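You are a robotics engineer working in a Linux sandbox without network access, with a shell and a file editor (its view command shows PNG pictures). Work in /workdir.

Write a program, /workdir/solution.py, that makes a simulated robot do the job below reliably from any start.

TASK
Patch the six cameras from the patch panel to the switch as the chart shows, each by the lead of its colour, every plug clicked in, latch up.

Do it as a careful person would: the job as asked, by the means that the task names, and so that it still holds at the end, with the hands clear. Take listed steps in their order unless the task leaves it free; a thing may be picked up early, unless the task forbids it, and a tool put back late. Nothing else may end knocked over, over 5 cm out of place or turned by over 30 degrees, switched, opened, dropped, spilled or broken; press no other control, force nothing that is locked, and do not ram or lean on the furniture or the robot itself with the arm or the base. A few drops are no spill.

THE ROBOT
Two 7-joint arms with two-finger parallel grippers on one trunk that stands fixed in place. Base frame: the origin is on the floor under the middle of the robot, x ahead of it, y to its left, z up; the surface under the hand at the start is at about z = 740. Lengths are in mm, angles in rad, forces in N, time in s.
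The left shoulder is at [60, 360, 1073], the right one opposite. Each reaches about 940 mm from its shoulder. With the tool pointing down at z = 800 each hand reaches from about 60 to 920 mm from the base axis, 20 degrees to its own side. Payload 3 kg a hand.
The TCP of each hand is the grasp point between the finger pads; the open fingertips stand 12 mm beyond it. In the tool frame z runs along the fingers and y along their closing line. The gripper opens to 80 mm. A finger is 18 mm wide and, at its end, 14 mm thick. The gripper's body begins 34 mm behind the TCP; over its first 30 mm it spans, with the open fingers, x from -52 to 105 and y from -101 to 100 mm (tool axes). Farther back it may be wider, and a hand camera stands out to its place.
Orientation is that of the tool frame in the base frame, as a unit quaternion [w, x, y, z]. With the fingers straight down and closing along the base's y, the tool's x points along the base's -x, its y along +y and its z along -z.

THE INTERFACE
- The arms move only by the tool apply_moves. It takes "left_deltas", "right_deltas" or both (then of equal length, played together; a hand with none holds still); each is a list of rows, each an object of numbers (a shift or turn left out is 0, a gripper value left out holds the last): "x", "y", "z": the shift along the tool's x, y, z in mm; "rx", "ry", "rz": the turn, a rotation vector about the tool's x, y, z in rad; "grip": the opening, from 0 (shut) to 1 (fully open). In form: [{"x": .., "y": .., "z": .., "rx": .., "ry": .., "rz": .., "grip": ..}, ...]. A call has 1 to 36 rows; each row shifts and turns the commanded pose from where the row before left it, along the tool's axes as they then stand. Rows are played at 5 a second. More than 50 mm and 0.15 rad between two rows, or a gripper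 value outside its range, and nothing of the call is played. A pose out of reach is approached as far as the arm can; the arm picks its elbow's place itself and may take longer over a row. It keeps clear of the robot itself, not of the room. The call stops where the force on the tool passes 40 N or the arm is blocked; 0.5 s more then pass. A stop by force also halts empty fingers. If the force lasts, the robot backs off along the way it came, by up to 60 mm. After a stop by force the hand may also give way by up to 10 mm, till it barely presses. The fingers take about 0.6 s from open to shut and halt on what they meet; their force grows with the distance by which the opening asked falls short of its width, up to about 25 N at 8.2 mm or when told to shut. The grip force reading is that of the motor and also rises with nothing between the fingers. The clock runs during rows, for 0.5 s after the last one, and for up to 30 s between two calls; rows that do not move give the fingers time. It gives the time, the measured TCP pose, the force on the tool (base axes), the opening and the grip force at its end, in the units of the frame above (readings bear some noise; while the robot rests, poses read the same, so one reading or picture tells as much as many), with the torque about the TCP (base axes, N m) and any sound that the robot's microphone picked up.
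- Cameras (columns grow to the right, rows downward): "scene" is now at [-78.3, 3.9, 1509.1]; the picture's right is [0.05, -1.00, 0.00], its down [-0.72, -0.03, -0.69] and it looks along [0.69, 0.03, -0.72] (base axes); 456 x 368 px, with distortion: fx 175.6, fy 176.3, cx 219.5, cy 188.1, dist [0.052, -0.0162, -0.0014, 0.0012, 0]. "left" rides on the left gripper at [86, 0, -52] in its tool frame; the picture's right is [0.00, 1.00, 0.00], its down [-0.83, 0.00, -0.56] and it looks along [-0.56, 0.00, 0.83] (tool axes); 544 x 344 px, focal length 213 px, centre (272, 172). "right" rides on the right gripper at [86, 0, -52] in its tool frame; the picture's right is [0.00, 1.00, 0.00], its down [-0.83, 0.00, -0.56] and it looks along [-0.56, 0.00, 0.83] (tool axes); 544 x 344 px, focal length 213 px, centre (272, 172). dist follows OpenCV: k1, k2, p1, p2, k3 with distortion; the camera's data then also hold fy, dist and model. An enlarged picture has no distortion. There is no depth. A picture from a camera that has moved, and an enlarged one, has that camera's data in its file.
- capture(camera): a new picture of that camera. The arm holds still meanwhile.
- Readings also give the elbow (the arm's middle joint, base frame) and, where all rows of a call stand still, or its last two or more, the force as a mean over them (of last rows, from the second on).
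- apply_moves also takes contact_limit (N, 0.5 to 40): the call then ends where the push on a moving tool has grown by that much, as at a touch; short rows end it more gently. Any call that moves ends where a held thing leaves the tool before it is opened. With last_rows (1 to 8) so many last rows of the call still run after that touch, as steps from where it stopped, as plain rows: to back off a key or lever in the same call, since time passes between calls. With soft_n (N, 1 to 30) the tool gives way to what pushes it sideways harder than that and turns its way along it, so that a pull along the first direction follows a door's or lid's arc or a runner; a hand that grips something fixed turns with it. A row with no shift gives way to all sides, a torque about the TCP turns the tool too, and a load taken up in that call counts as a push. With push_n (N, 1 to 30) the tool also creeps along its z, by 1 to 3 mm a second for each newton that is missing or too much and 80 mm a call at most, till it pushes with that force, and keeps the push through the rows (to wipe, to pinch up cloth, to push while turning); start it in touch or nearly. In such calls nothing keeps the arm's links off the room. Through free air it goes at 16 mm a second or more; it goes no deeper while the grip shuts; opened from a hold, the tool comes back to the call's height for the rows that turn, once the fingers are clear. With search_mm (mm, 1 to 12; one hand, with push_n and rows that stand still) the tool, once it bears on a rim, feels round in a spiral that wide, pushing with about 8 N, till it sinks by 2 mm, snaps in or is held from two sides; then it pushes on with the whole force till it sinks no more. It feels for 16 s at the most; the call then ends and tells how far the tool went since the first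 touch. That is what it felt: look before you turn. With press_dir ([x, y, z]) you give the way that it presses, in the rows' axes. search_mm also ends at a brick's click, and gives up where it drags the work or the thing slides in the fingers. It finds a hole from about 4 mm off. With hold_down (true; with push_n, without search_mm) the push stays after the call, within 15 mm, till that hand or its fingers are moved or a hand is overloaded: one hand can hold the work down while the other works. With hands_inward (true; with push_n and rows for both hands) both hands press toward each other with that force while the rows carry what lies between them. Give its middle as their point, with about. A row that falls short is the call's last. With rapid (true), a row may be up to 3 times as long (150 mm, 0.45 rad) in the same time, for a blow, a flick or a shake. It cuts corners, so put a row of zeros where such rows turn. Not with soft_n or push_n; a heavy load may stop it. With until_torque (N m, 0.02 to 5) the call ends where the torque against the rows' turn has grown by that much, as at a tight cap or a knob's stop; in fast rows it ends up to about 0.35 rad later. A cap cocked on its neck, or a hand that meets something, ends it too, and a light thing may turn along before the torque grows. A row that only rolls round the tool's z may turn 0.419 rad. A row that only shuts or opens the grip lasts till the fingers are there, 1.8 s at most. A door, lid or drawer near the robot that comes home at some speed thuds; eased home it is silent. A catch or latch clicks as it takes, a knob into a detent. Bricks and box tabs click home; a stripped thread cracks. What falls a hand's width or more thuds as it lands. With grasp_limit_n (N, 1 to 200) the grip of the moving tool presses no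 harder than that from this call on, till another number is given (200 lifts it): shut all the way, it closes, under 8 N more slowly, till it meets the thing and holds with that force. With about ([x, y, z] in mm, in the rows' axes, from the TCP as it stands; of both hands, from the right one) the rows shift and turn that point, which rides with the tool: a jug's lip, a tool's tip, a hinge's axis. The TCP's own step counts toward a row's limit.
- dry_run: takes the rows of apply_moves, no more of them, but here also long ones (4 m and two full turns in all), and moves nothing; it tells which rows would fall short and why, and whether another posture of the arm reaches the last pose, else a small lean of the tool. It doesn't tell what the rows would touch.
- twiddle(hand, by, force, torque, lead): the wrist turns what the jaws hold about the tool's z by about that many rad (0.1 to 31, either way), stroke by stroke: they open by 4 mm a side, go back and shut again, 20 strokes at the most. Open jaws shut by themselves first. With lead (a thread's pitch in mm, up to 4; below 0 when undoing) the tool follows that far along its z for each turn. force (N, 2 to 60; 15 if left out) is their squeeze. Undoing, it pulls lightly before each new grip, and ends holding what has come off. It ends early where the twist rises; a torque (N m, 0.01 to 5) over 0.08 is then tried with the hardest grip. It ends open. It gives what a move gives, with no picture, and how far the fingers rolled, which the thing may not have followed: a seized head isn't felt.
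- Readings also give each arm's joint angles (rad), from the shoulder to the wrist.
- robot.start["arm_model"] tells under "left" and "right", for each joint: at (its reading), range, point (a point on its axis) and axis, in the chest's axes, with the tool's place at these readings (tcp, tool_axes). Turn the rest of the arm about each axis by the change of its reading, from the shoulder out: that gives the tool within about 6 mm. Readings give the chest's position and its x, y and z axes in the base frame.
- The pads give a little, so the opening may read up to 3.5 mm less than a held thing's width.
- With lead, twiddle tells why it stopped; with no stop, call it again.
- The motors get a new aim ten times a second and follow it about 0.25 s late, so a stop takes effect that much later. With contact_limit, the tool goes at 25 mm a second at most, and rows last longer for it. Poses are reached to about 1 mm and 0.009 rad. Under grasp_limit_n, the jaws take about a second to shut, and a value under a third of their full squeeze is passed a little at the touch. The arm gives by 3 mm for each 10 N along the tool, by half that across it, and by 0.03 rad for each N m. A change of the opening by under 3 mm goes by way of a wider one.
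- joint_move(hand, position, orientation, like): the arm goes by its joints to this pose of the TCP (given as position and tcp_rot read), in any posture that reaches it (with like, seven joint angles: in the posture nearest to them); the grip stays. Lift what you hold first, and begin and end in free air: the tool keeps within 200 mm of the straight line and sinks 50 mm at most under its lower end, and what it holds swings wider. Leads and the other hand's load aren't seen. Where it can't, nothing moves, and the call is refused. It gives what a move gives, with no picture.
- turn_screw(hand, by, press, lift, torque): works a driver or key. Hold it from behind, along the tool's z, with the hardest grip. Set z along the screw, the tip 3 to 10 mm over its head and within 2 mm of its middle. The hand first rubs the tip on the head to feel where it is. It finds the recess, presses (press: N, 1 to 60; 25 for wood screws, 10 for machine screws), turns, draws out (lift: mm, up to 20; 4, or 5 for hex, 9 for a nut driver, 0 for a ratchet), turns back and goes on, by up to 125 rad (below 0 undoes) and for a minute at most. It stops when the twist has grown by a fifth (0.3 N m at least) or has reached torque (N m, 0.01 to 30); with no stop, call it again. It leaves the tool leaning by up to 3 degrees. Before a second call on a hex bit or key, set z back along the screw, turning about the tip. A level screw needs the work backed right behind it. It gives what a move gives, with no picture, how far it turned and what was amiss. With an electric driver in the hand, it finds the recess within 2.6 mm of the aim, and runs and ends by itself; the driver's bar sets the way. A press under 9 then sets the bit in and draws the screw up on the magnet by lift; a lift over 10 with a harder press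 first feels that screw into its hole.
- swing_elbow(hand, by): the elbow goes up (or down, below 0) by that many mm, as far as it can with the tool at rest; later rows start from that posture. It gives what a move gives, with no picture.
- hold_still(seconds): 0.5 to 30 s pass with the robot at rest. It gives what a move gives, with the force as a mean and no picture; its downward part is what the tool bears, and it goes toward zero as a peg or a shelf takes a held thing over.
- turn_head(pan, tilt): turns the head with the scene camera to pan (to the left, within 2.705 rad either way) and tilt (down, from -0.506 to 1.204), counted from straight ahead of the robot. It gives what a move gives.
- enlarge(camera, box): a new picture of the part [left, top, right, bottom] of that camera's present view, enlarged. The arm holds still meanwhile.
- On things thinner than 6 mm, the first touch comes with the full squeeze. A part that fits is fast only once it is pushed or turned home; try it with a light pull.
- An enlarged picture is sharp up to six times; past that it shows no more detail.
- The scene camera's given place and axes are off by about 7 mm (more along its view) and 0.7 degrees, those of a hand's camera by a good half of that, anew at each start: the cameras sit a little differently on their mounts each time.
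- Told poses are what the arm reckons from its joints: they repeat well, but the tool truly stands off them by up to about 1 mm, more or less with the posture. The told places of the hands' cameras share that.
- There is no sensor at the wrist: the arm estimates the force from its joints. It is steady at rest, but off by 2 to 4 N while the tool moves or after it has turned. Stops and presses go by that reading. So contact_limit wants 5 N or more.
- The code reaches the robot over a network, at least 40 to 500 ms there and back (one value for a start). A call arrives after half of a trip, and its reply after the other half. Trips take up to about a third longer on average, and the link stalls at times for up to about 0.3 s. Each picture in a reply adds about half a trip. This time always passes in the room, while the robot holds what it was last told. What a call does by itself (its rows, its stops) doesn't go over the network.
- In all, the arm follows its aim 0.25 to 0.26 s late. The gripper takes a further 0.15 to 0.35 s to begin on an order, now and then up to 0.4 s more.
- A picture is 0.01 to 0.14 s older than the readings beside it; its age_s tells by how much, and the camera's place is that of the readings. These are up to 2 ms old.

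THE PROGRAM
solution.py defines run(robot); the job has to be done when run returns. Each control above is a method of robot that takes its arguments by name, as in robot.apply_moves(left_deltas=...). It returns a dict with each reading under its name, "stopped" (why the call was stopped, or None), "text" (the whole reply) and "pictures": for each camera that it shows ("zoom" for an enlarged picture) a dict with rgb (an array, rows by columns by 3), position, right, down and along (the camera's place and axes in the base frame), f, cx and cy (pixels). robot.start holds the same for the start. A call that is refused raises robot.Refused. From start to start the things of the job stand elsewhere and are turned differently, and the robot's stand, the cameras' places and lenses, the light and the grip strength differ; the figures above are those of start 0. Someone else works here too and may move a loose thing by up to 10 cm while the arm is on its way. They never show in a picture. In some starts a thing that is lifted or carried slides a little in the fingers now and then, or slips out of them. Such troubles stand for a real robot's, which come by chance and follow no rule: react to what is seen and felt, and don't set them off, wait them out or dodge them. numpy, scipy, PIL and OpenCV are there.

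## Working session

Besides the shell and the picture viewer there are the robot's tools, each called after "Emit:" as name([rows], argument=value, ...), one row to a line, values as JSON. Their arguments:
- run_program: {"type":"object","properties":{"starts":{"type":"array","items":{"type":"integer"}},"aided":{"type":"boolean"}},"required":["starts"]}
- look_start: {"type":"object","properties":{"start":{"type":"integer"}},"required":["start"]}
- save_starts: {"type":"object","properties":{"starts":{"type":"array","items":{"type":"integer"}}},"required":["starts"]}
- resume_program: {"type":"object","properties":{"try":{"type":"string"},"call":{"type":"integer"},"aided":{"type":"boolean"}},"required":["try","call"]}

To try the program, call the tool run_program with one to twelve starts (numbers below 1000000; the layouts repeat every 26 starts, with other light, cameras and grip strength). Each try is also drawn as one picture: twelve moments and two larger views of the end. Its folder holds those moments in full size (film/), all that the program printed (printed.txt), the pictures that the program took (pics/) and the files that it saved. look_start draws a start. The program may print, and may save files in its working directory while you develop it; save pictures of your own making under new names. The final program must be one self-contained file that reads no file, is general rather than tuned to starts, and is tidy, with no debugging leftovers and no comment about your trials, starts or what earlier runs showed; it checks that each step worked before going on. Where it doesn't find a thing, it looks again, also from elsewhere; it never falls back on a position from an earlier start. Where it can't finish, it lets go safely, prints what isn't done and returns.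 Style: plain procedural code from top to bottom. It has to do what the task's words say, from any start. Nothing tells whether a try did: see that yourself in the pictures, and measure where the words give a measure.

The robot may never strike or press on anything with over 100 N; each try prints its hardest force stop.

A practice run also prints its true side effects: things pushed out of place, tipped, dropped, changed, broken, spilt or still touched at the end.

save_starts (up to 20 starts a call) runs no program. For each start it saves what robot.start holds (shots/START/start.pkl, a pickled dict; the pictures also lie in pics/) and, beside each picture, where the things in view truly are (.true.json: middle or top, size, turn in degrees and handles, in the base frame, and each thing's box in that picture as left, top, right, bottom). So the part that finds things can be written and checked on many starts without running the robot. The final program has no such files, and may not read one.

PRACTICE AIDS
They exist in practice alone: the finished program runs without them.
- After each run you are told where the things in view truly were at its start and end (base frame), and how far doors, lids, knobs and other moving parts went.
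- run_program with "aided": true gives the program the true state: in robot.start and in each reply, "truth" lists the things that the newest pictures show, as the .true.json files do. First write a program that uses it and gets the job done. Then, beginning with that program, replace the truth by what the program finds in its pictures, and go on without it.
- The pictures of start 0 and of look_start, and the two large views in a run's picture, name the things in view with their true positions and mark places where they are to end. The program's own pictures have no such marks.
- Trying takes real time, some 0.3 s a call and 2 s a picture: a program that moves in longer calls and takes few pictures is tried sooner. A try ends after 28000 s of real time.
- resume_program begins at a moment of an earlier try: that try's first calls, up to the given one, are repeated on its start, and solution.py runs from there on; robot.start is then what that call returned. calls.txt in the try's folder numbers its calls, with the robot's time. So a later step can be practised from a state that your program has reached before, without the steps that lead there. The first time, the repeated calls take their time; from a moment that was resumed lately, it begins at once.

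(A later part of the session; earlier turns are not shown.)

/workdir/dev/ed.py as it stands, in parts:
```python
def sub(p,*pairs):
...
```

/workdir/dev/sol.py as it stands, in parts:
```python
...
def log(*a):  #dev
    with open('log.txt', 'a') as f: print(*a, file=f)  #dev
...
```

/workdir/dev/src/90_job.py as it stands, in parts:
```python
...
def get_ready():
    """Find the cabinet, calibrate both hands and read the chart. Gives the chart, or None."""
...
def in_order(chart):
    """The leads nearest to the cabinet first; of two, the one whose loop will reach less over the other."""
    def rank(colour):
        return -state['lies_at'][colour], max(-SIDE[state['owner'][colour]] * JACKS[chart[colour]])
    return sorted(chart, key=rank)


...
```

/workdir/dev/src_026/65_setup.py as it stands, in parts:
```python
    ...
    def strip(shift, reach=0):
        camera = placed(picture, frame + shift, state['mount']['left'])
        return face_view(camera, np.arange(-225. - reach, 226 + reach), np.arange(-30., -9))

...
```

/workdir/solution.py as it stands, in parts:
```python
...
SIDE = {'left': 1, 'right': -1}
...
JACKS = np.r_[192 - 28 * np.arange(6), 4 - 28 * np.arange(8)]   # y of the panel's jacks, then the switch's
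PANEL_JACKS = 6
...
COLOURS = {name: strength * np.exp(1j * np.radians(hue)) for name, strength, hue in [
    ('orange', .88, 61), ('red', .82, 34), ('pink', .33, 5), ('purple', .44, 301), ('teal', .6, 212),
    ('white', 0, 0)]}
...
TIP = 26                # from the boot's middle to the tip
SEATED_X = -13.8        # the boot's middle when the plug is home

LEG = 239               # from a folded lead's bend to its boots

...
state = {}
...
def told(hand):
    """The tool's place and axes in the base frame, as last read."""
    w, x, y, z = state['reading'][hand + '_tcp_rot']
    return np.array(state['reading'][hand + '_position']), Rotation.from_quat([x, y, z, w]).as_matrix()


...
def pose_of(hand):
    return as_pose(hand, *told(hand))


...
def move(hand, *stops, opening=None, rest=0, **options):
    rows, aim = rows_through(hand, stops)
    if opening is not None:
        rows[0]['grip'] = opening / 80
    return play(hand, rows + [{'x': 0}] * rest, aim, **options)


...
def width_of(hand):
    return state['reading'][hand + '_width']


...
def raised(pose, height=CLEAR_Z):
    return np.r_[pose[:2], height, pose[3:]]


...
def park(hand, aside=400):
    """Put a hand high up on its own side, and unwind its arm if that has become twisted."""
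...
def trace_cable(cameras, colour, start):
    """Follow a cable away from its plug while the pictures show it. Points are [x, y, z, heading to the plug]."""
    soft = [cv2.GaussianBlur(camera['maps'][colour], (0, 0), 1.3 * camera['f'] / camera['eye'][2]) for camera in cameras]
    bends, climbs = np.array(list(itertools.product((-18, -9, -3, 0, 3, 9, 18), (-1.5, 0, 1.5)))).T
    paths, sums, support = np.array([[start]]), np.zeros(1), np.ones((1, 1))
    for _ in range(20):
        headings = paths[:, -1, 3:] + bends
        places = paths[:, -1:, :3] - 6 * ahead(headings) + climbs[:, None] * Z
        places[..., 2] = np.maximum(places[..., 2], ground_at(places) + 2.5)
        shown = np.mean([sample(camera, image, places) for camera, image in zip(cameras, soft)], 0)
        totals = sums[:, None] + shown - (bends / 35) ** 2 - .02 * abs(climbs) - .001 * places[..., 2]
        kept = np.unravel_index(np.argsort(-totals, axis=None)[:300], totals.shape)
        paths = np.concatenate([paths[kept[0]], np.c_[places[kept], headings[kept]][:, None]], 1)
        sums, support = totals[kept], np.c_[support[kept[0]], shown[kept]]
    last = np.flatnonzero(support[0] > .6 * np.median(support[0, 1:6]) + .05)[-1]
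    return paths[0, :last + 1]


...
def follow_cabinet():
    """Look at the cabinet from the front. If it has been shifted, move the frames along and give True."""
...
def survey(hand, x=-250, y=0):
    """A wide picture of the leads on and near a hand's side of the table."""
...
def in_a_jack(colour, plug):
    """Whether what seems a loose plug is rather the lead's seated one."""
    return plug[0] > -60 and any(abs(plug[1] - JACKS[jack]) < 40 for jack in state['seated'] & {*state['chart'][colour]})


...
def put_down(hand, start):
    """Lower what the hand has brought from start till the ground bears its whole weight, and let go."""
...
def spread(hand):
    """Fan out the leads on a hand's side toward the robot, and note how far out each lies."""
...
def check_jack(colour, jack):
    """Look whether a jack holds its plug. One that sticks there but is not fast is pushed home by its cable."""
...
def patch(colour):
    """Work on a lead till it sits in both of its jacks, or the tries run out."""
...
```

```bash
sed -n 830,1240p /workdir/solution.py; cat /workdir/dev/build.py
```

```text
def plug_in_jack(colour, jack):
    """The plug of that colour that sticks in a jack, however far, or None."""
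    cameras = stereo(hand_for(jack), seat_of(jack)[:3] - 30 * X, 0, 12, up_to_x=55)
    near = [around(camera, seat_of(jack)) for camera in cameras]

    def filled(plug):
        return np.mean([camera['maps'][colour][drawn(camera, plug) == 1].mean() for camera in near])

    shifts = itertools.product(range(-14, 3), (-1, 0, 1), (-1, 0, 1))
    plug = max((seat_of(jack) + np.r_[shift, 0, 0, 0] for shift in shifts), key=filled)
    return plug if filled(plug) > .6 else None


# ---------------------------------------------------------------- laying leads out

def easy_yaw(hand, heading):
    """Of the two yaws that set the fingers across a heading, the one that suits the wrist."""
    return wrapped(2 * heading, -120 * SIDE[hand]) / 2


def come_down(hand, pose, opening, short=2):
    """Lower the fingers from above to a pose, the last bit slowly. True if they stop no more than that short of it."""
    if (travel(hand, raised(pose), opening=opening) and cabinet_stayed(OTHER[hand])
            and move(hand, (raised(pose, max(pose[2] + 22, 62 if pose[0] > -100 else 0)), 20))):
        move(hand, (pose + [0, 0, 4, 0, 0], 5), (pose, 1.4), contact_limit=12)
        return pose_of(hand)[2] < pose[2] + short
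    return False


def let_go(hand, room=0 * X):
    """Open the fingers and rise. A cable that springs back would ride up on a finger, so that one makes room."""
    grip(hand, FREE_OPENING)
    if np.linalg.norm(room) > 4:
        nudge(hand, room / 2 + 3 * Z, 8, opening=FREE_OPENING + np.linalg.norm(room), rest=2)
    nudge(hand, 18 * Z, 4, contact_limit=10)
    if state['seated'] and pose_of(hand)[0] > LOOPS_X:
        rise(hand)
    grip(hand, 70)
    rise(hand)


def put_down(hand, start):
    """Lower what the hand has brought from start till the ground bears its whole weight, and let go."""
    end = pose_of(hand)
    across = ahead(end[3] + 90)
    room = np.clip((start - end)[:3] @ across / 4, -30, 30) * across
    footprint = grid(end[:3], across, ahead(end[3]), np.array([-28, 28]), np.array([-10, 10]))
    low = lowest(ground_at(np.array([footprint, footprint + room])).max(), end[4]) + .4
    while not clears_cabinet(raised(end, low)):
        low += 3
    if not move(hand, (raised(end, low + 9), 12), (raised(end, low), 3), contact_limit=12):
        move(hand, (raised(end, low), 2), contact_limit=12)
    let_go(hand, room)


def cable_spot(cameras, colour, plug, turn, back):
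    """A free spot [x, y, z, heading] on the cable about that far behind a boot, and the hand's pose there."""
    cable = trace_cable(cameras, colour, np.r_[plug[:3] - 26 * plug_axes(plug)[:, 0], plug[3]])
    choices = []
    for index, spot in enumerate(cable[min(1, len(cable) - 1):]):
        ground = ground_at(grid(spot[:3], X, Y, np.array([-22, 22]), np.array([-22, 22]))).max()
        pose = np.r_[spot[:2], max(lowest(ground, 0), spot[2] + 5), spot[3] + turn, 0]
        cost = crowding(cameras, colour, spot, CABLE_OPENING) + abs(6 * index - back) / 600
        facing = wrapped(2 * spot[3]) / 2
        if not clears_cabinet(pose) and abs(facing) < 60:
            pose[3], cost = facing, cost + .03
        choices.append((cost + (not clears_cabinet(pose)), spot, pose))
    return min(choices, key=lambda choice: choice[0])[1:]


def swing(pose, plug, goal):
    """Poses that take a hand along with a plug to goal, round the bend of its lead."""
    poses = []
    bend, new_bend = (end[:3] * [1, 1, 0] - LEG * ahead(end[3]) for end in (plug, goal))
    for share in (1 / 3, 2 / 3, 1):
        turn = share * (goal[3] - plug[3])
        place = bend + share * (new_bend - bend) + turned(np.radians(turn) * Z) @ (pose[:3] - bend)
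        poses.append(np.r_[place, pose[3] + turn, pose[4]])
    return poses


def rake(hand, spot, plug, goal):
    """With shut fingers, draw a cable out from where the hand has no room to grasp it."""
    place = spot[:3] - 12 * ahead(spot[3]) + 17 * X
    pose = np.array([min(place[0], -48 if state['seated'] else -25), place[1], 15.6, 0, 28])
    if come_down(hand, pose, 0, short=6):
        way = swing(pose - [9, 0, 0, 0, 0], plug, goal)
        move(hand, *[(np.r_[stop[:3], 0, 28], 8) for stop in way], contact_limit=10)
    nudge(hand, [3, 0, 20], 10)
    rise(hand)


def lay_out(hand, cameras, colour, plug, goal, back=0):
    """Take a plug by its cable, about that far back from the boot, and lay it down at goal."""
    midway = (plug[3] + goal[3]) / 2
    spot, pose = cable_spot(cameras, colour, plug, easy_yaw(hand, midway) - midway, back)
    if not clears_cabinet(pose):
        rake(hand, spot, plug, goal)
        return
    if not (come_down(hand, pose, CABLE_OPENING, short=5) and 1.5 < grip(hand, 0) < 7):
        let_go(hand)
        return
    height = pose[2] + (45 if state['seated'] else 12)
    for heading in np.linspace(goal[3], plug[3], 4):
        way = [raised(stop, height) for stop in swing(pose, plug, np.r_[goal[:3], heading])]
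        if abs(heading - plug[3]) < 70 or in_reach(hand, *way):
            break
    if state['seated']:
        for stop in [raised(pose, height)] + way:
            if not feel_to(hand, stop, 12, 10):
                break
    else:
        move(hand, (raised(pose, height), 12), *[(stop, 25) for stop in way])
    put_down(hand, pose)


def turn_over(colour, guess, twin):
    """Flip a loose lead that lies on its back, by carrying one plug across its twin."""
    hand = hand_near(guess)
    plug, cameras = inspect(hand, colour, guess, easy_yaw(hand, guess[3]))
    if plug is not None:
        heading = plug[3] + 25 * np.sign((twin - plug)[:3] @ ahead(plug[3] + 90))
        lay_out(hand, cameras, colour, plug, np.r_[twin[:3] + LEG * (ahead(heading) - ahead(plug[3])), heading])


def pull_free(colour, jack, goal):
    """Fetch a plug from among the seated ones by its cable; the lead's other plug sits in jack. False if none is there."""
    line = grid(-130 * X, Y, X, np.arange(-330, 331), np.zeros(1))
    crossings = line[np.max([shown_at([survey(hand)], colour, line) for hand in SIDE], 0) > .7]
    if not len(crossings) or np.ptp(crossings[:, 1]) < 35:
        return False
    place = max(crossings, key=lambda crossing: abs(crossing[1] - JACKS[jack]))
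    hand = hand_near(place)
    cameras = stereo(hand, place - 20 * X, 0)
    spot = cable_near(cameras, colour, place)
    handle = np.r_[spot[:3] + 26 * ahead(spot[3]), spot[3], 0, 0]
    lay_out(hand, cameras, colour, handle, np.r_[goal[:3] - 80 * ahead(goal[3]), goal[3]])
    return True


def draw_out(colour, goals):
    """Lay a lead's plugs at their goals, the outer one first, till both are seen to lie that far out."""
    mistakes = []
    for back in (0, 0, 0, 40, 80):
        guesses = loose_plugs(colour, 2, mistakes)
        behind = [(guess, goal) for guess, goal in zip(guesses, goals) if guess[0] > goal[0] + 27]
        if not behind:
            return
        guess, goal = behind[0]
        hand, guess[3] = hand_near(goal), wrapped(guess[3], goal[3])
        plug, cameras = inspect(hand, colour, guess, easy_yaw(hand, guess[3]))
        if plug is None:
            mistakes.append(guess)
        else:
            lay_out(hand, cameras, colour, plug, goal, back)


def spread(hand):
    """Fan out the leads on a hand's side toward the robot, and note how far out each lies."""
    camera, side = survey(hand), SIDE[hand]
    seen = [(plug[0], colour) for colour in COLOURS for score, plug in search_plugs(camera, colour)[:1]
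            if score > .42 and plug[1] * side > 0]
    for (_, colour), places in zip(sorted(seen), FAN):
        state['owner'][colour], state['lies_at'][colour] = hand, places[1][0]
        draw_out(colour, [np.array([x, y * side, 0, heading * side]) for x, y, heading in places])


# ---------------------------------------------------------------- plugging in

def boot_pose(plug, turn, lean):
    """The pose that holds a plug's boot. turn is the yaw against the plug; the fingers lean toward its tip."""
    lean = np.clip(lean + plug[4], -16, 16)
    above = lowest(max(ground_at(plug) - plug[2], -5.6), lean)
    place = plug[:3] + above * (Z - np.tan(np.radians(lean)) * ahead(plug[3]))
    return np.r_[place, plug[3] + turn, -lean if turn else lean]


def carried(pose, plug, goal):
    """The hand's pose once the plug, which it holds at pose, lies level at goal."""
    offset = (pose[:3] - plug[:3]) @ plug_axes(np.r_[plug[:5], 0]) * [1, 0, 1]
    turn = 180 * round((pose[3] - plug[3]) / 180)
    return np.r_[goal[:3] + plug_axes(goal) @ offset, goal[3] + turn, pose[4] + (plug[4] if turn else -plug[4])]


def choose_hold(plug, jack):
    """A hand, turn and lean with which both the plug and the jack are in reach, or None."""
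    nearer = 'left' if jack < PANEL_JACKS else 'right'
    for hand in (nearer, OTHER[nearer]):
        park(OTHER[hand])
        for turn, lean in itertools.product((0, -180 * SIDE[hand]), (15,) if cramped(hand, plug) else (8, 15)):
            pose = boot_pose(plug, turn, lean)
            home = carried(pose, plug, seat_of(jack))
            overturned = raised(pose) + [0, 0, 0, 6 * np.sign(plug[3]), 0]
            way = overturned, pose, raised(pose), raised(home), home + [12, 0, 0, 0, 0]
            if clears_cabinet(pose) and in_reach(hand, *way):
                return hand, turn, lean
    return None


def holds_boot(hand):
    return 11 < width_of(hand) < 14


def push_home(hand, home, search):
    """Push the held plug toward its jack, feeling round that far. True if it goes in and withstands a pull."""
    way_in, clicks = state['aim'][hand][1].T @ ahead(state['frame'][hand][3]), state['clicks']
    play(hand, [{'x': 0}], state['aim'][hand], push_n=7, search_mm=search, press_dir=way_in.tolist())
    deepest = pose_of(hand)
    nudge(hand, -5 * X, .6, contact_limit=7)
    inside = state['clicks'] > clicks or deepest[0] > home[0] - 3 and np.abs(deepest - home)[1:3].max() < 5
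    if not inside or pose_of(hand)[0] < deepest[0] - 2.8:
        return False
    move(hand, (deepest, 1))
    return True


def feel_into(hand, home, tries):
    """Bring the held plug down before its jack and try so many spots till it is in."""
    if not move(hand, (home + [-26, 0, 16, 0, 0], 14), (home + [-26, 0, 0, 0, 0], 5)):
        return False
    for search, lift in ((3, 0), (5, 0), (5, 3), (5, -3))[:tries]:
        move(hand, (home + [-17, 0, lift, 0, 0], 4), rest=1, contact_limit=10)
        if holds_boot(hand) and push_home(hand, home, search):
            return True
        back = np.r_[home[0] - 26, pose_of(hand)[1:3], home[3:]]
        if not (holds_boot(hand) and move(hand, (back, 3), contact_limit=10)):
            break
    return False


def slide_off(hand):
    """Leave a seated plug. Its neighbours give the fingers no room to open, so they go slack and slide up first."""
    grip(hand, 0, grasp_limit_n=1)
    above = raised(pose_of(hand), JACK_Z + 26)
    for _ in range(8):
        if move(hand, (above, 3), contact_limit=11) or pose_of(hand)[2] > above[2] - 5:
            break
    grip(hand, 70, grasp_limit_n=200)
    rise(hand)


def set_straight(hand, pose):
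    """Free a boot that is jammed over its edges: grip it lightly and higher up, then slide down along it."""
    grip(hand, BOOT_OPENING)
    move(hand, (raised(pose, pose[2] + 3), 3))
    grip(hand, 0, grasp_limit_n=2)
    move(hand, (raised(pose, pose[2] - 1), 1), rest=2)
    move(hand, (pose, 1))
    grip(hand, 0, grasp_limit_n=200)


def take_plug(hand, pose):
    if come_down(hand, pose, BOOT_OPENING):
        if 13.4 < grip(hand, 0) < 16.5:
            set_straight(hand, pose)
        if holds_boot(hand):
            return True
    let_go(hand)
    return False


def lay_aside(hand, taken_at, goal):
    """Put a held plug down at goal, turned back toward how it was taken as far as the wrist needs."""
    start = pose_of(hand)
    move(hand, (raised(start), 15), contact_limit=12)
    choices = [raised(np.r_[goal[:3], yaw, goal[4]]) for yaw in np.linspace(goal[3], taken_at[3], 4)]
    move(hand, (next((pose for pose in choices if in_reach(hand, pose)), raised(taken_at)), 25), contact_limit=12)
    put_down(hand, start)


def plug_in(hand, colour, plug, jack, refuge):
    """Click the plug that was just taken into its jack. If it does not go in, lay it down at refuge."""
    pose, width, clicks = as_pose(hand, *state['aim'][hand]), width_of(hand), state['clicks']
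    home = carried(pose, plug, seat_of(jack))
    arrived = move(hand, (pose + [0, 0, 15, 0, 0], 8), (raised(pose), 20), (raised(home - [26, 0, 0, 0, 0]), 25), rest=2)
    may_have_slid = width_of(hand) < width - .15
    ready = arrived and holds_boot(hand) and cabinet_stayed(OTHER[hand])
    pushed_in = ready and feel_into(hand, home, 1 if may_have_slid else 4)
    at_jack = np.linalg.norm((pose_of(hand) - home)[:3]) < 16
    in_hand = width_of(hand) > 1.5 and not at_jack
    if at_jack:
        slide_off(hand)
    elif in_hand:
        lay_aside(hand, pose, carried(pose, plug, refuge))
    else:
        let_go(hand)
    if pushed_in and state['clicks'] > clicks:
        state['seated'].add(jack)
        return
    follow_cabinet()
    if not in_hand:
        check_jack(colour, jack)


def check_jack(colour, jack):
    """Look whether a jack holds its plug. One that sticks there but is not fast is pushed home by its cable."""
    plug, hand = plug_in_jack(colour, jack), hand_for(jack)
    if plug is None or plug[0] < SEATED_X - 4:
        state['seated'].discard(jack)
    if plug is not None and jack not in state['seated']:
        pose = np.r_[plug[:3] + [-29, 0, 7], 0, 12]
        if (come_down(hand, pose, CABLE_OPENING) and 1.5 < grip(hand, 0) < 9
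                and push_home(hand, carried(pose, plug, seat_of(jack)), 1)):
            state['seated'].add(jack)
        grip(hand, CABLE_OPENING)
        rise(hand)


def next_jack(colour, empty):
    """The jack to fill next, and the side (1 for the left) on which the rest of the lead lies."""
    if len(empty) == 2:
        side = SIDE[state['owner'][colour]]
        return empty[side < 0], side
    return empty[0], -1 if empty[0] < PANEL_JACKS else 1


def patch(colour):
    """Work on a lead till it sits in both of its jacks, or the tries run out."""
    jacks, mistakes, misses, backs = state['chart'][colour], [], 0, itertools.cycle((0, 0, 80, 0, 40))
    for _ in range(20):
        empty = [jack for jack in jacks if jack not in state['seated']]
        guesses = loose_plugs(colour, len(empty), mistakes) if empty else []
        if not guesses:
            return
        guess, (jack, side) = guesses[-1], next_jack(colour, empty)
        guess[3] = wrapped(guess[3], -80 * side)   # so that it turns to the cabinet away from the rest of its lead
        hold = choose_hold(guess, jack)
        hand = hold[0] if hold else hand_near(guess)
        view = boot_pose(guess, hold[1], hold[2] * cramped(hand, guess))[3:] if hold else [easy_yaw(hand, guess[3])]
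        plug, cameras = inspect(hand, colour, guess, *view)
        at_ease, obstacles = STRETCHED * [1, side, 1, side, 1, 1], set(COLOURS) - {colour}
        if plug is None:
            pulled = len(empty) == 1 and pull_free(colour, sum(jacks) - jack, at_ease)
            mistakes = [] if pulled else mistakes + [guess]
            continue
        mistakes, rolled = [], rolled_over(cameras, plug)
        awkward = rolled or abs(plug[4]) > 18 or crowding(cameras, colour, plug, BOOT_OPENING) > .035
        if len(empty) == 2:
            at_ease = np.r_[LOOPS_X - 50 if rolled else plug[0], plug[1:3], side * min(side * plug[3], -115), 0, 0]
            obstacles.add(colour)
        refuge = free_place(state['overview'], at_ease, obstacles)
        if rolled and len(guesses) == 2 and plug[0] < LOOPS_X:
            turn_over(colour, guesses[0], plug)
        elif awkward or misses >= 2 or not hold:
            lay_out(hand, cameras, colour, plug, refuge, next(backs))
            misses = 0
        elif take_plug(hand, boot_pose(plug, *hold[1:])):
            plug_in(hand, colour, plug, jack, plug if len(empty) == 2 else refuge)
            misses = 0
        else:
            misses += 1



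# ---------------------------------------------------------------- the job

def get_ready():
    """Find the cabinet, calibrate both hands and read the chart. Gives the chart, or None."""
    for _ in range(3):
        picture = find_cabinet()
        panel_labels = picture and calibrate('left')
        switch_labels = panel_labels and calibrate('right')
        chart = switch_labels and read_chart('right', panel_labels + switch_labels)
        if chart:
            remember_face(picture)
            if not follow_cabinet():
                remember_face(front_picture())
                return chart
    return None


def in_order(chart):
    """The leads nearest to the cabinet first; of two, the one whose loop will reach less over the other."""
    def rank(colour):
        return -state['lies_at'][colour], max(-SIDE[state['owner'][colour]] * JACKS[chart[colour]])
    return sorted(chart, key=rank)


def run(robot):
    state.update(robot=robot, reading=robot.start, grey={}, seated=set(), clicks=0, alarms=[],
                 mount={hand: np.zeros(6) for hand in SIDE},
                 frame={hand: np.array([760., 0, 748, 0]) for hand in SIDE},
                 owner=dict.fromkeys(COLOURS, 'left'), lies_at=dict.fromkeys(COLOURS, 0))
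    state['aim'] = {hand: told(hand) for hand in SIDE}
    chart = state['chart'] = get_ready()
    if not chart:
        print('Nothing is patched: the cabinet or its chart could not be made out.')
        return
    for hand in ('right', 'left'):
        spread(hand)
    follow_cabinet()
    colour_of = {jack: colour for colour, jacks in chart.items() for jack in jacks}
    for _ in range(3):
        for colour in in_order(chart):
            patch(colour)
        follow_cabinet()
        for jack in sorted(colour_of):
            check_jack(colour_of[jack], jack)
        missing = sorted(set(colour_of) - state['seated'])
        if not missing:
            break
    for hand in SIDE:
        park(hand)
    for jack in missing:
        place = f'panel jack {jack + 1}' if jack < PANEL_JACKS else f'switch port {jack - PANEL_JACKS + 1}'
        print(f'Not done: the {colour_of[jack]} lead is not in {place}, counted from the left.')
    if not missing:
        print('All six leads are patched; every plug is fast and shows in its jack.')
import sys, glob, re
# build.py [final] [extra files...]
args = sys.argv[1:]; final = 'final' in args
text = ''.join(open(f).read() for f in sorted(glob.glob('/workdir/dev/src/*.py')))
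if final: text = ''.join(l for l in text.splitlines(True) if not l.rstrip().endswith('#dev'))
else: open('/workdir/dev/sol.py', 'w').write(text)
text = text.rstrip('\n') + '\n' + ''.join(open(f).read() for f in args if f.endswith('.py'))
if 'lib' not in args: open('/workdir/solution.py', 'w').write(text)
compile(text, 'solution.py', 'exec'); print(len(text.splitlines()), 'lines')
```

```bash
cd /workdir/dev; cp -r src src_040; cat ed.py; grep -n "#dev" src/*.py | cut -c1-60 | awk -F: '{print $1}' | uniq -c; python3 - <<'E'
import ast,re
t=open('/workdir/solution.py').read()
tree=ast.parse(t)
names=[]
for n in tree.body:
    if isinstance(n,ast.FunctionDef): names.append(n.name)
    elif isinstance(n,ast.Assign):
        for x in ast.walk(n.targets[0]):
            if isinstance(x,ast.Name): names.append(x.id)
for n in names:
    c=len(re.findall(r'\b'+n+r'\b',t))
    if c<2: print('unused',n)
for f in ast.walk(tree):
    if isinstance(f,ast.FunctionDef):
        st={x.id for x in ast.walk(f) if isinstance(x,ast.Name) and isinstance(x.ctx,ast.Store)}|{a.arg for a in f.args.args}
        ld={x.id for x in ast.walk(f) if isinstance(x,ast.Name) and isinstance(x.ctx,ast.Load)}
        if st-ld-{'_'}: print(f.name, st-ld-{'_'})
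for k in set(re.findall(r"state\['(\w+)'\]",t)): print(k,len(re.findall(r"state\['"+k+r"'\]",t)),end='; ')
E
for f in src/*.py; do echo "== $f"; head -3 $f | cut -c1-70 | cat -A | cut -c1-70; echo ...; tail -3 $f | cut -c1-50| cat -A; done; grep -n "TIP" src/*.py *.py | cut -c1-120
```

```text
def sub(p,*pairs):
    p='/workdir/dev/src/'+p
    import glob; p,=glob.glob(p+'*')
    s=open(p).read()
    for a,b in pairs:
        assert a in s,(p,a)
        s=s.replace(a,b)
    open(p,'w').write(s)
     15 src/15_dev.py
      4 src/20_motion.py
      1 src/30_camera.py
      1 src/50_chart.py
      1 src/60_leads.py
      5 src/65_setup.py
      5 src/70_looking.py
      6 src/75_laying.py
      9 src/80_plugging.py
      4 src/90_job.py
unused TIP
robot 6; chart 3; reading 8; mount 8; alarms 4; owner 4; clicks 5; lies_at 2; aim 10; label_strip 3; overview 3; frame 15; grey 4; mat_edge 2; seated 12; == src/10_head.py
"""Patch six cameras from the panel to the switch as the chart shows.$
$
The hands find the cabinet and read the chart. They spread the leads t
...
X, Y, Z = np.eye(3)$
state = {}$
$
== src/15_dev.py
import os, pickle, time, json  #dev$
np.set_printoptions(precision=1, suppress=True, linewidth=220)  #dev$
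def log(*a):  #dev$
...
    if not ts: return ''  #dev$
    p, t = min(ts, key=lambda a: np.linalg.norm(a[$
    return 'TRUE err %s dyaw %.1f tilt %d h %d' % $
== src/20_motion.py
$
# ---------------------------------------------------------------- mov
$
...
    underside = grid(-34 * Z, X, Y, np.linspace(-5$
    x, y, z = (pose[:3] + underside @ tool_axes(*p$
    return not np.any((x > -8) & (abs(y) < 235) & $
== src/30_camera.py
$
# ---------------------------------------------------------------- cam
$
...
    red, green, blue = np.moveaxis(np.log(np.float$
    return (red - green) / 2 ** .5 + 1j * (red + g$
$
== src/40_cabinet.py
$
# ---------------------------------------------------------------- the
$
...
    values = least_squares(misfit, np.r_[guess, np$
    return values[:4], values[4:10]$
$
== src/50_chart.py
$
# ---------------------------------------------------------------- the
$
...
    log('chart fits', *[np.round(100 * v).astype(i$
    return chart, min(name_fit[rows, panel].min(),$
$
== src/60_leads.py
$
# ---------------------------------------------------------------- see
$
...
        cost += 40 * (sample(camera, taken, near) $
    place = places.reshape(-1, 3)[cost.argmin()]$
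    return np.r_[place[:2], ground_at(place) + 5, $
== src/65_setup.py
$
# ---------------------------------------------------------------- get
$
...
    if not stayed:$
        state['alarms'].append(working)$
    return stayed$
== src/70_looking.py
$
$
# ---------------------------------------------------------------- loo
...
    plug = max((seat_of(jack) + np.r_[shift, 0, 0,$
    log('  in jack', colour, jack, (plug - seat_of$
    return plug if filled(plug) > .6 else None$
== src/75_laying.py
$
$
# ---------------------------------------------------------------- lay
...
    for (_, colour), places in zip(sorted(seen), F$
        state['owner'][colour], state['lies_at'][c$
        draw_out(colour, [np.array([x, y * side, 0$
== src/80_plugging.py
$
$
# ---------------------------------------------------------------- plu
...
        else:$
            misses += 1$
$
== src/90_job.py
$
$
# ---------------------------------------------------------------- the
...
    if not missing:$
        print('All six leads are patched; every pl$
    log('END', sorted(state['seated']), state['rea$
src/10_head.py:49:TIP = 26                # from the boot's middle to the tip
sol.py:49:TIP = 26                # from the boot's middle to the tip
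```

```bash
cd /workdir/dev; python3 - <<'E'
from ed import sub
import glob
sub('10',("TIP = 26                # from the boot's middle to the tip\n",""),
 ("SEATED_X = -13.8        # the boot's middle when the plug is home\n\nLEG","SEATED_X = -13.8        # the boot's middle when the plug is home\nLEG"))
sub('60',("""    soft = [cv2.GaussianBlur(camera['maps'][colour], (0, 0), 1.3 * camera['f'] / camera['eye'][2]) for camera in cameras]""",
"""    soft = [cv2.GaussianBlur(camera['maps'][colour], (0, 0), 1.3 * camera['f'] / camera['eye'][2])
            for camera in cameras]"""))
sub('70',("""    return plug[0] > -60 and any(abs(plug[1] - JACKS[jack]) < 40 for jack in state['seated'] & {*state['chart'][colour]})""",
"""    filled = state['seated'].intersection(state['chart'][colour])
    return plug[0] > -60 and any(abs(plug[1] - JACKS[jack]) < 40 for jack in filled)"""))
sub('75',('''"""Fetch a plug from among the seated ones by its cable; the lead's other plug sits in jack. False if none is there."""''',
'''"""Fetch a plug from among the seated ones by its cable; its twin sits in jack. False if none is there."""'''))
sub('80',("""    arrived = move(hand, (pose + [0, 0, 15, 0, 0], 8), (raised(pose), 20), (raised(home - [26, 0, 0, 0, 0]), 25), rest=2)""",
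"""    before_jack = raised(home - [26, 0, 0, 0, 0])
    arrived = move(hand, (pose + [0, 0, 15, 0, 0], 8), (raised(pose), 20), (before_jack, 25), rest=2)"""))
fs=sorted(glob.glob('src/*.py'))
for f in fs:
    if '15_' in f: continue
    s=open(f).read().strip('\n')+'\n'
    open(f,'w').write(s if '10_' in f else '\n\n'+s)
E
python3 build.py final; awk 'length>120{print FILENAME": "FNR": "length}' /workdir/solution.py; grep -n -B3 -A2 "^# -----" /workdir/solution.py | cut -c1-80 | head -40; grep -nE "open\(|import |print|truth|log\(" /workdir/solution.py; grep -n " $" /workdir/solution.py | head; python3 -c "
import re
t=open('/workdir/solution.py').read(); print(t.count('\n\n\n\n'), [m.start() for m in re.finditer(r'[^\n]\n\n?def ',t) if '-----' not in t[m.start()-80:m.start()]])"
```

```text
1239 lines
64-state = {}
65-
66-
67:# ---------------------------------------------------------------- moving
68-
69-def turned(rotation_vector):
--
252-    return not np.any((x > -8) & (abs(y) < 235) & (z < 75))
253-
254-
255:# ---------------------------------------------------------------- cameras
256-
257-def placed(picture, frame, mount):
--
301-    return (red - green) / 2 ** .5 + 1j * (red + green - 2 * blue) / 6 ** .5
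302-
303-
304:# ---------------------------------------------------------------- the cabin
305-
306-def rim_template(resolution):
--
363-    return values[:4], values[4:10]
364-
365-
366:# ---------------------------------------------------------------- the chart
367-
368-def lettering(ink):
--
415-    return chart, min(name_fit[rows, panel].min(), number_fit[rows, switch].
416-
417-
418:# ---------------------------------------------------------------- seeing th
419-
420-def find_mat_edge(camera, grey):
--
649-    return np.r_[place[:2], ground_at(place) + 5, wish[3], 0, 0]
650-
651-
652:# ---------------------------------------------------------------- getting t
653-
11:import itertools
13:import cv2
14:import numpy as np
15:from scipy.optimize import least_squares, linear_sum_assignment
16:from scipy.spatial.transform import Rotation
300:    red, green, blue = np.moveaxis(np.log(np.float32(rgb) + 8), -1, 0)
631:    footprint = grid(spot[:3], ahead(spot[3] + 90), ahead(spot[3]), across, np.arange(-10., 11))
632:    column = np.vstack([footprint + height * Z for height in range(-2, 40, 3)])
636:    edge = np.ptp(ground_at(np.array([footprint, footprint + 7 * X]))) > 0 and spot[2] < 2
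637:    return np.mean(shown.reshape(-1, *footprint.shape[:2]).max(0) > .6) + .1 * edge
878:    footprint = grid(end[:3], across, ahead(end[3]), np.array([-28, 28]), np.array([-10, 10]))
879:    low = lowest(ground_at(np.array([footprint, footprint + room])).max(), end[4]) + .4
1218:        print('Nothing is patched: the cabinet or its chart could not be made out.')
1237:        print(f'Not done: the {colour_of[jack]} lead is not in {place}, counted from the left.')
1239:        print('All six leads are patched; every plug is fast and shows in its jack.')
0 []
```

```bash
cd /workdir/dev; cat src/90_job.py
```

```text
# ---------------------------------------------------------------- the job

def get_ready():
    """Find the cabinet, calibrate both hands and read the chart. Gives the chart, or None."""
    for _ in range(3):
        picture = find_cabinet()
        panel_labels = picture and calibrate('left')
        switch_labels = panel_labels and calibrate('right')
        chart = switch_labels and read_chart('right', panel_labels + switch_labels)
        if chart:
            remember_face(picture)
            if not follow_cabinet():
                remember_face(front_picture())
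                return chart
    return None


def in_order(chart):
    """The leads nearest to the cabinet first; of two, the one whose loop will reach less over the other."""
    def rank(colour):
        return -state['lies_at'][colour], max(-SIDE[state['owner'][colour]] * JACKS[chart[colour]])
    return sorted(chart, key=rank)


def run(robot):
    state.update(robot=robot, reading=robot.start, grey={}, seated=set(), clicks=0, alarms=[],
                 mount={hand: np.zeros(6) for hand in SIDE},
                 frame={hand: np.array([760., 0, 748, 0]) for hand in SIDE},
                 owner=dict.fromkeys(COLOURS, 'left'), lies_at=dict.fromkeys(COLOURS, 0))
    state['aim'] = {hand: told(hand) for hand in SIDE}
    chart = state['chart'] = get_ready()
    log(chart)  #dev
    if not chart:
        print('Nothing is patched: the cabinet or its chart could not be made out.')
        return
    for hand in ('right', 'left'):
        spread(hand)
    follow_cabinet()
    colour_of = {jack: colour for colour, jacks in chart.items() for jack in jacks}
    for _ in range(3):
        for colour in in_order(chart):
            patch(colour)
        log('CHECK t', state['reading']['t'])  #dev
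        follow_cabinet()
        for jack in sorted(colour_of):
            check_jack(colour_of[jack], jack)
        missing = sorted(set(colour_of) - state['seated'])
        if not missing:
            break
    survey('right'); survey('left')  #dev
    for hand in SIDE:
        park(hand)
    for jack in missing:
        place = f'panel jack {jack + 1}' if jack < PANEL_JACKS else f'switch port {jack - PANEL_JACKS + 1}'
        print(f'Not done: the {colour_of[jack]} lead is not in {place}, counted from the left.')
    if not missing:
        print('All six leads are patched; every plug is fast and shows in its jack.')
    log('END', sorted(state['seated']), state['reading']['t'])  #dev
```

```bash
cd /workdir/dev; python3 - <<'E'
s=open('src/90_job.py').read()
s=s[:s.index('def run(robot):')]+'''def not_done(chart):
    return [(colour, jack) for colour, jacks in chart.items() for jack in jacks if jack not in state['seated']]


def patch_all(chart):
    """Spread the leads, then plug them in and look at every jack, up to three times over."""
    for hand in ('right', 'left'):
        spread(hand)
    follow_cabinet()
    for _ in range(3):
        for colour in in_order(chart):
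            patch(colour)
        log('CHECK t', state['reading']['t'])  #dev
        follow_cabinet()
        for jack, colour in sorted((jack, colour) for colour, jacks in chart.items() for jack in jacks):
            check_jack(colour, jack)
        if not not_done(chart):
            return


def report(chart):
    if not chart:
        print('Nothing is patched: the cabinet or its chart could not be made out.')
        return
    for colour, jack in not_done(chart):
        place = f'panel jack {jack + 1}' if jack < PANEL_JACKS else f'switch port {jack - PANEL_JACKS + 1}'
        print(f'Not done: the {colour} lead is not in {place}, counted from the left.')
    if not not_done(chart):
        print('All six leads are patched; every plug is fast and shows in its jack.')


def run(robot):
    state.update(robot=robot, reading=robot.start, chart=None, grey={}, seated=set(), clicks=0, alarms=[],
                 mount={hand: np.zeros(6) for hand in SIDE},
                 frame={hand: np.array([760., 0, 748, 0]) for hand in SIDE},
                 owner=dict.fromkeys(COLOURS, 'left'), lies_at=dict.fromkeys(COLOURS, 0))
    state['aim'] = {hand: told(hand) for hand in SIDE}
    try:
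        state['chart'] = get_ready()
        log(state['chart'])  #dev
        if state['chart']:
            patch_all(state['chart'])
            survey('right'); survey('left')  #dev
    except robot.Refused as refusal:
        print('The robot refused a call:', refusal)
        for hand in SIDE:
            if 1.5 < width_of(hand) < 13.4:
                put_down(hand, pose_of(hand))
    for hand in SIDE:
        park(hand)
    report(state['chart'])
    log('END', sorted(state['seated']), state['reading']['t'])  #dev
'''
open('src/90_job.py','w').write(s)
E
python3 build.py final; awk 'length>120{print FILENAME": "FNR": "length}' /workdir/solution.py; cp /workdir/solution.py /workdir/dev/final_040.py
```

```text
1257 lines
```

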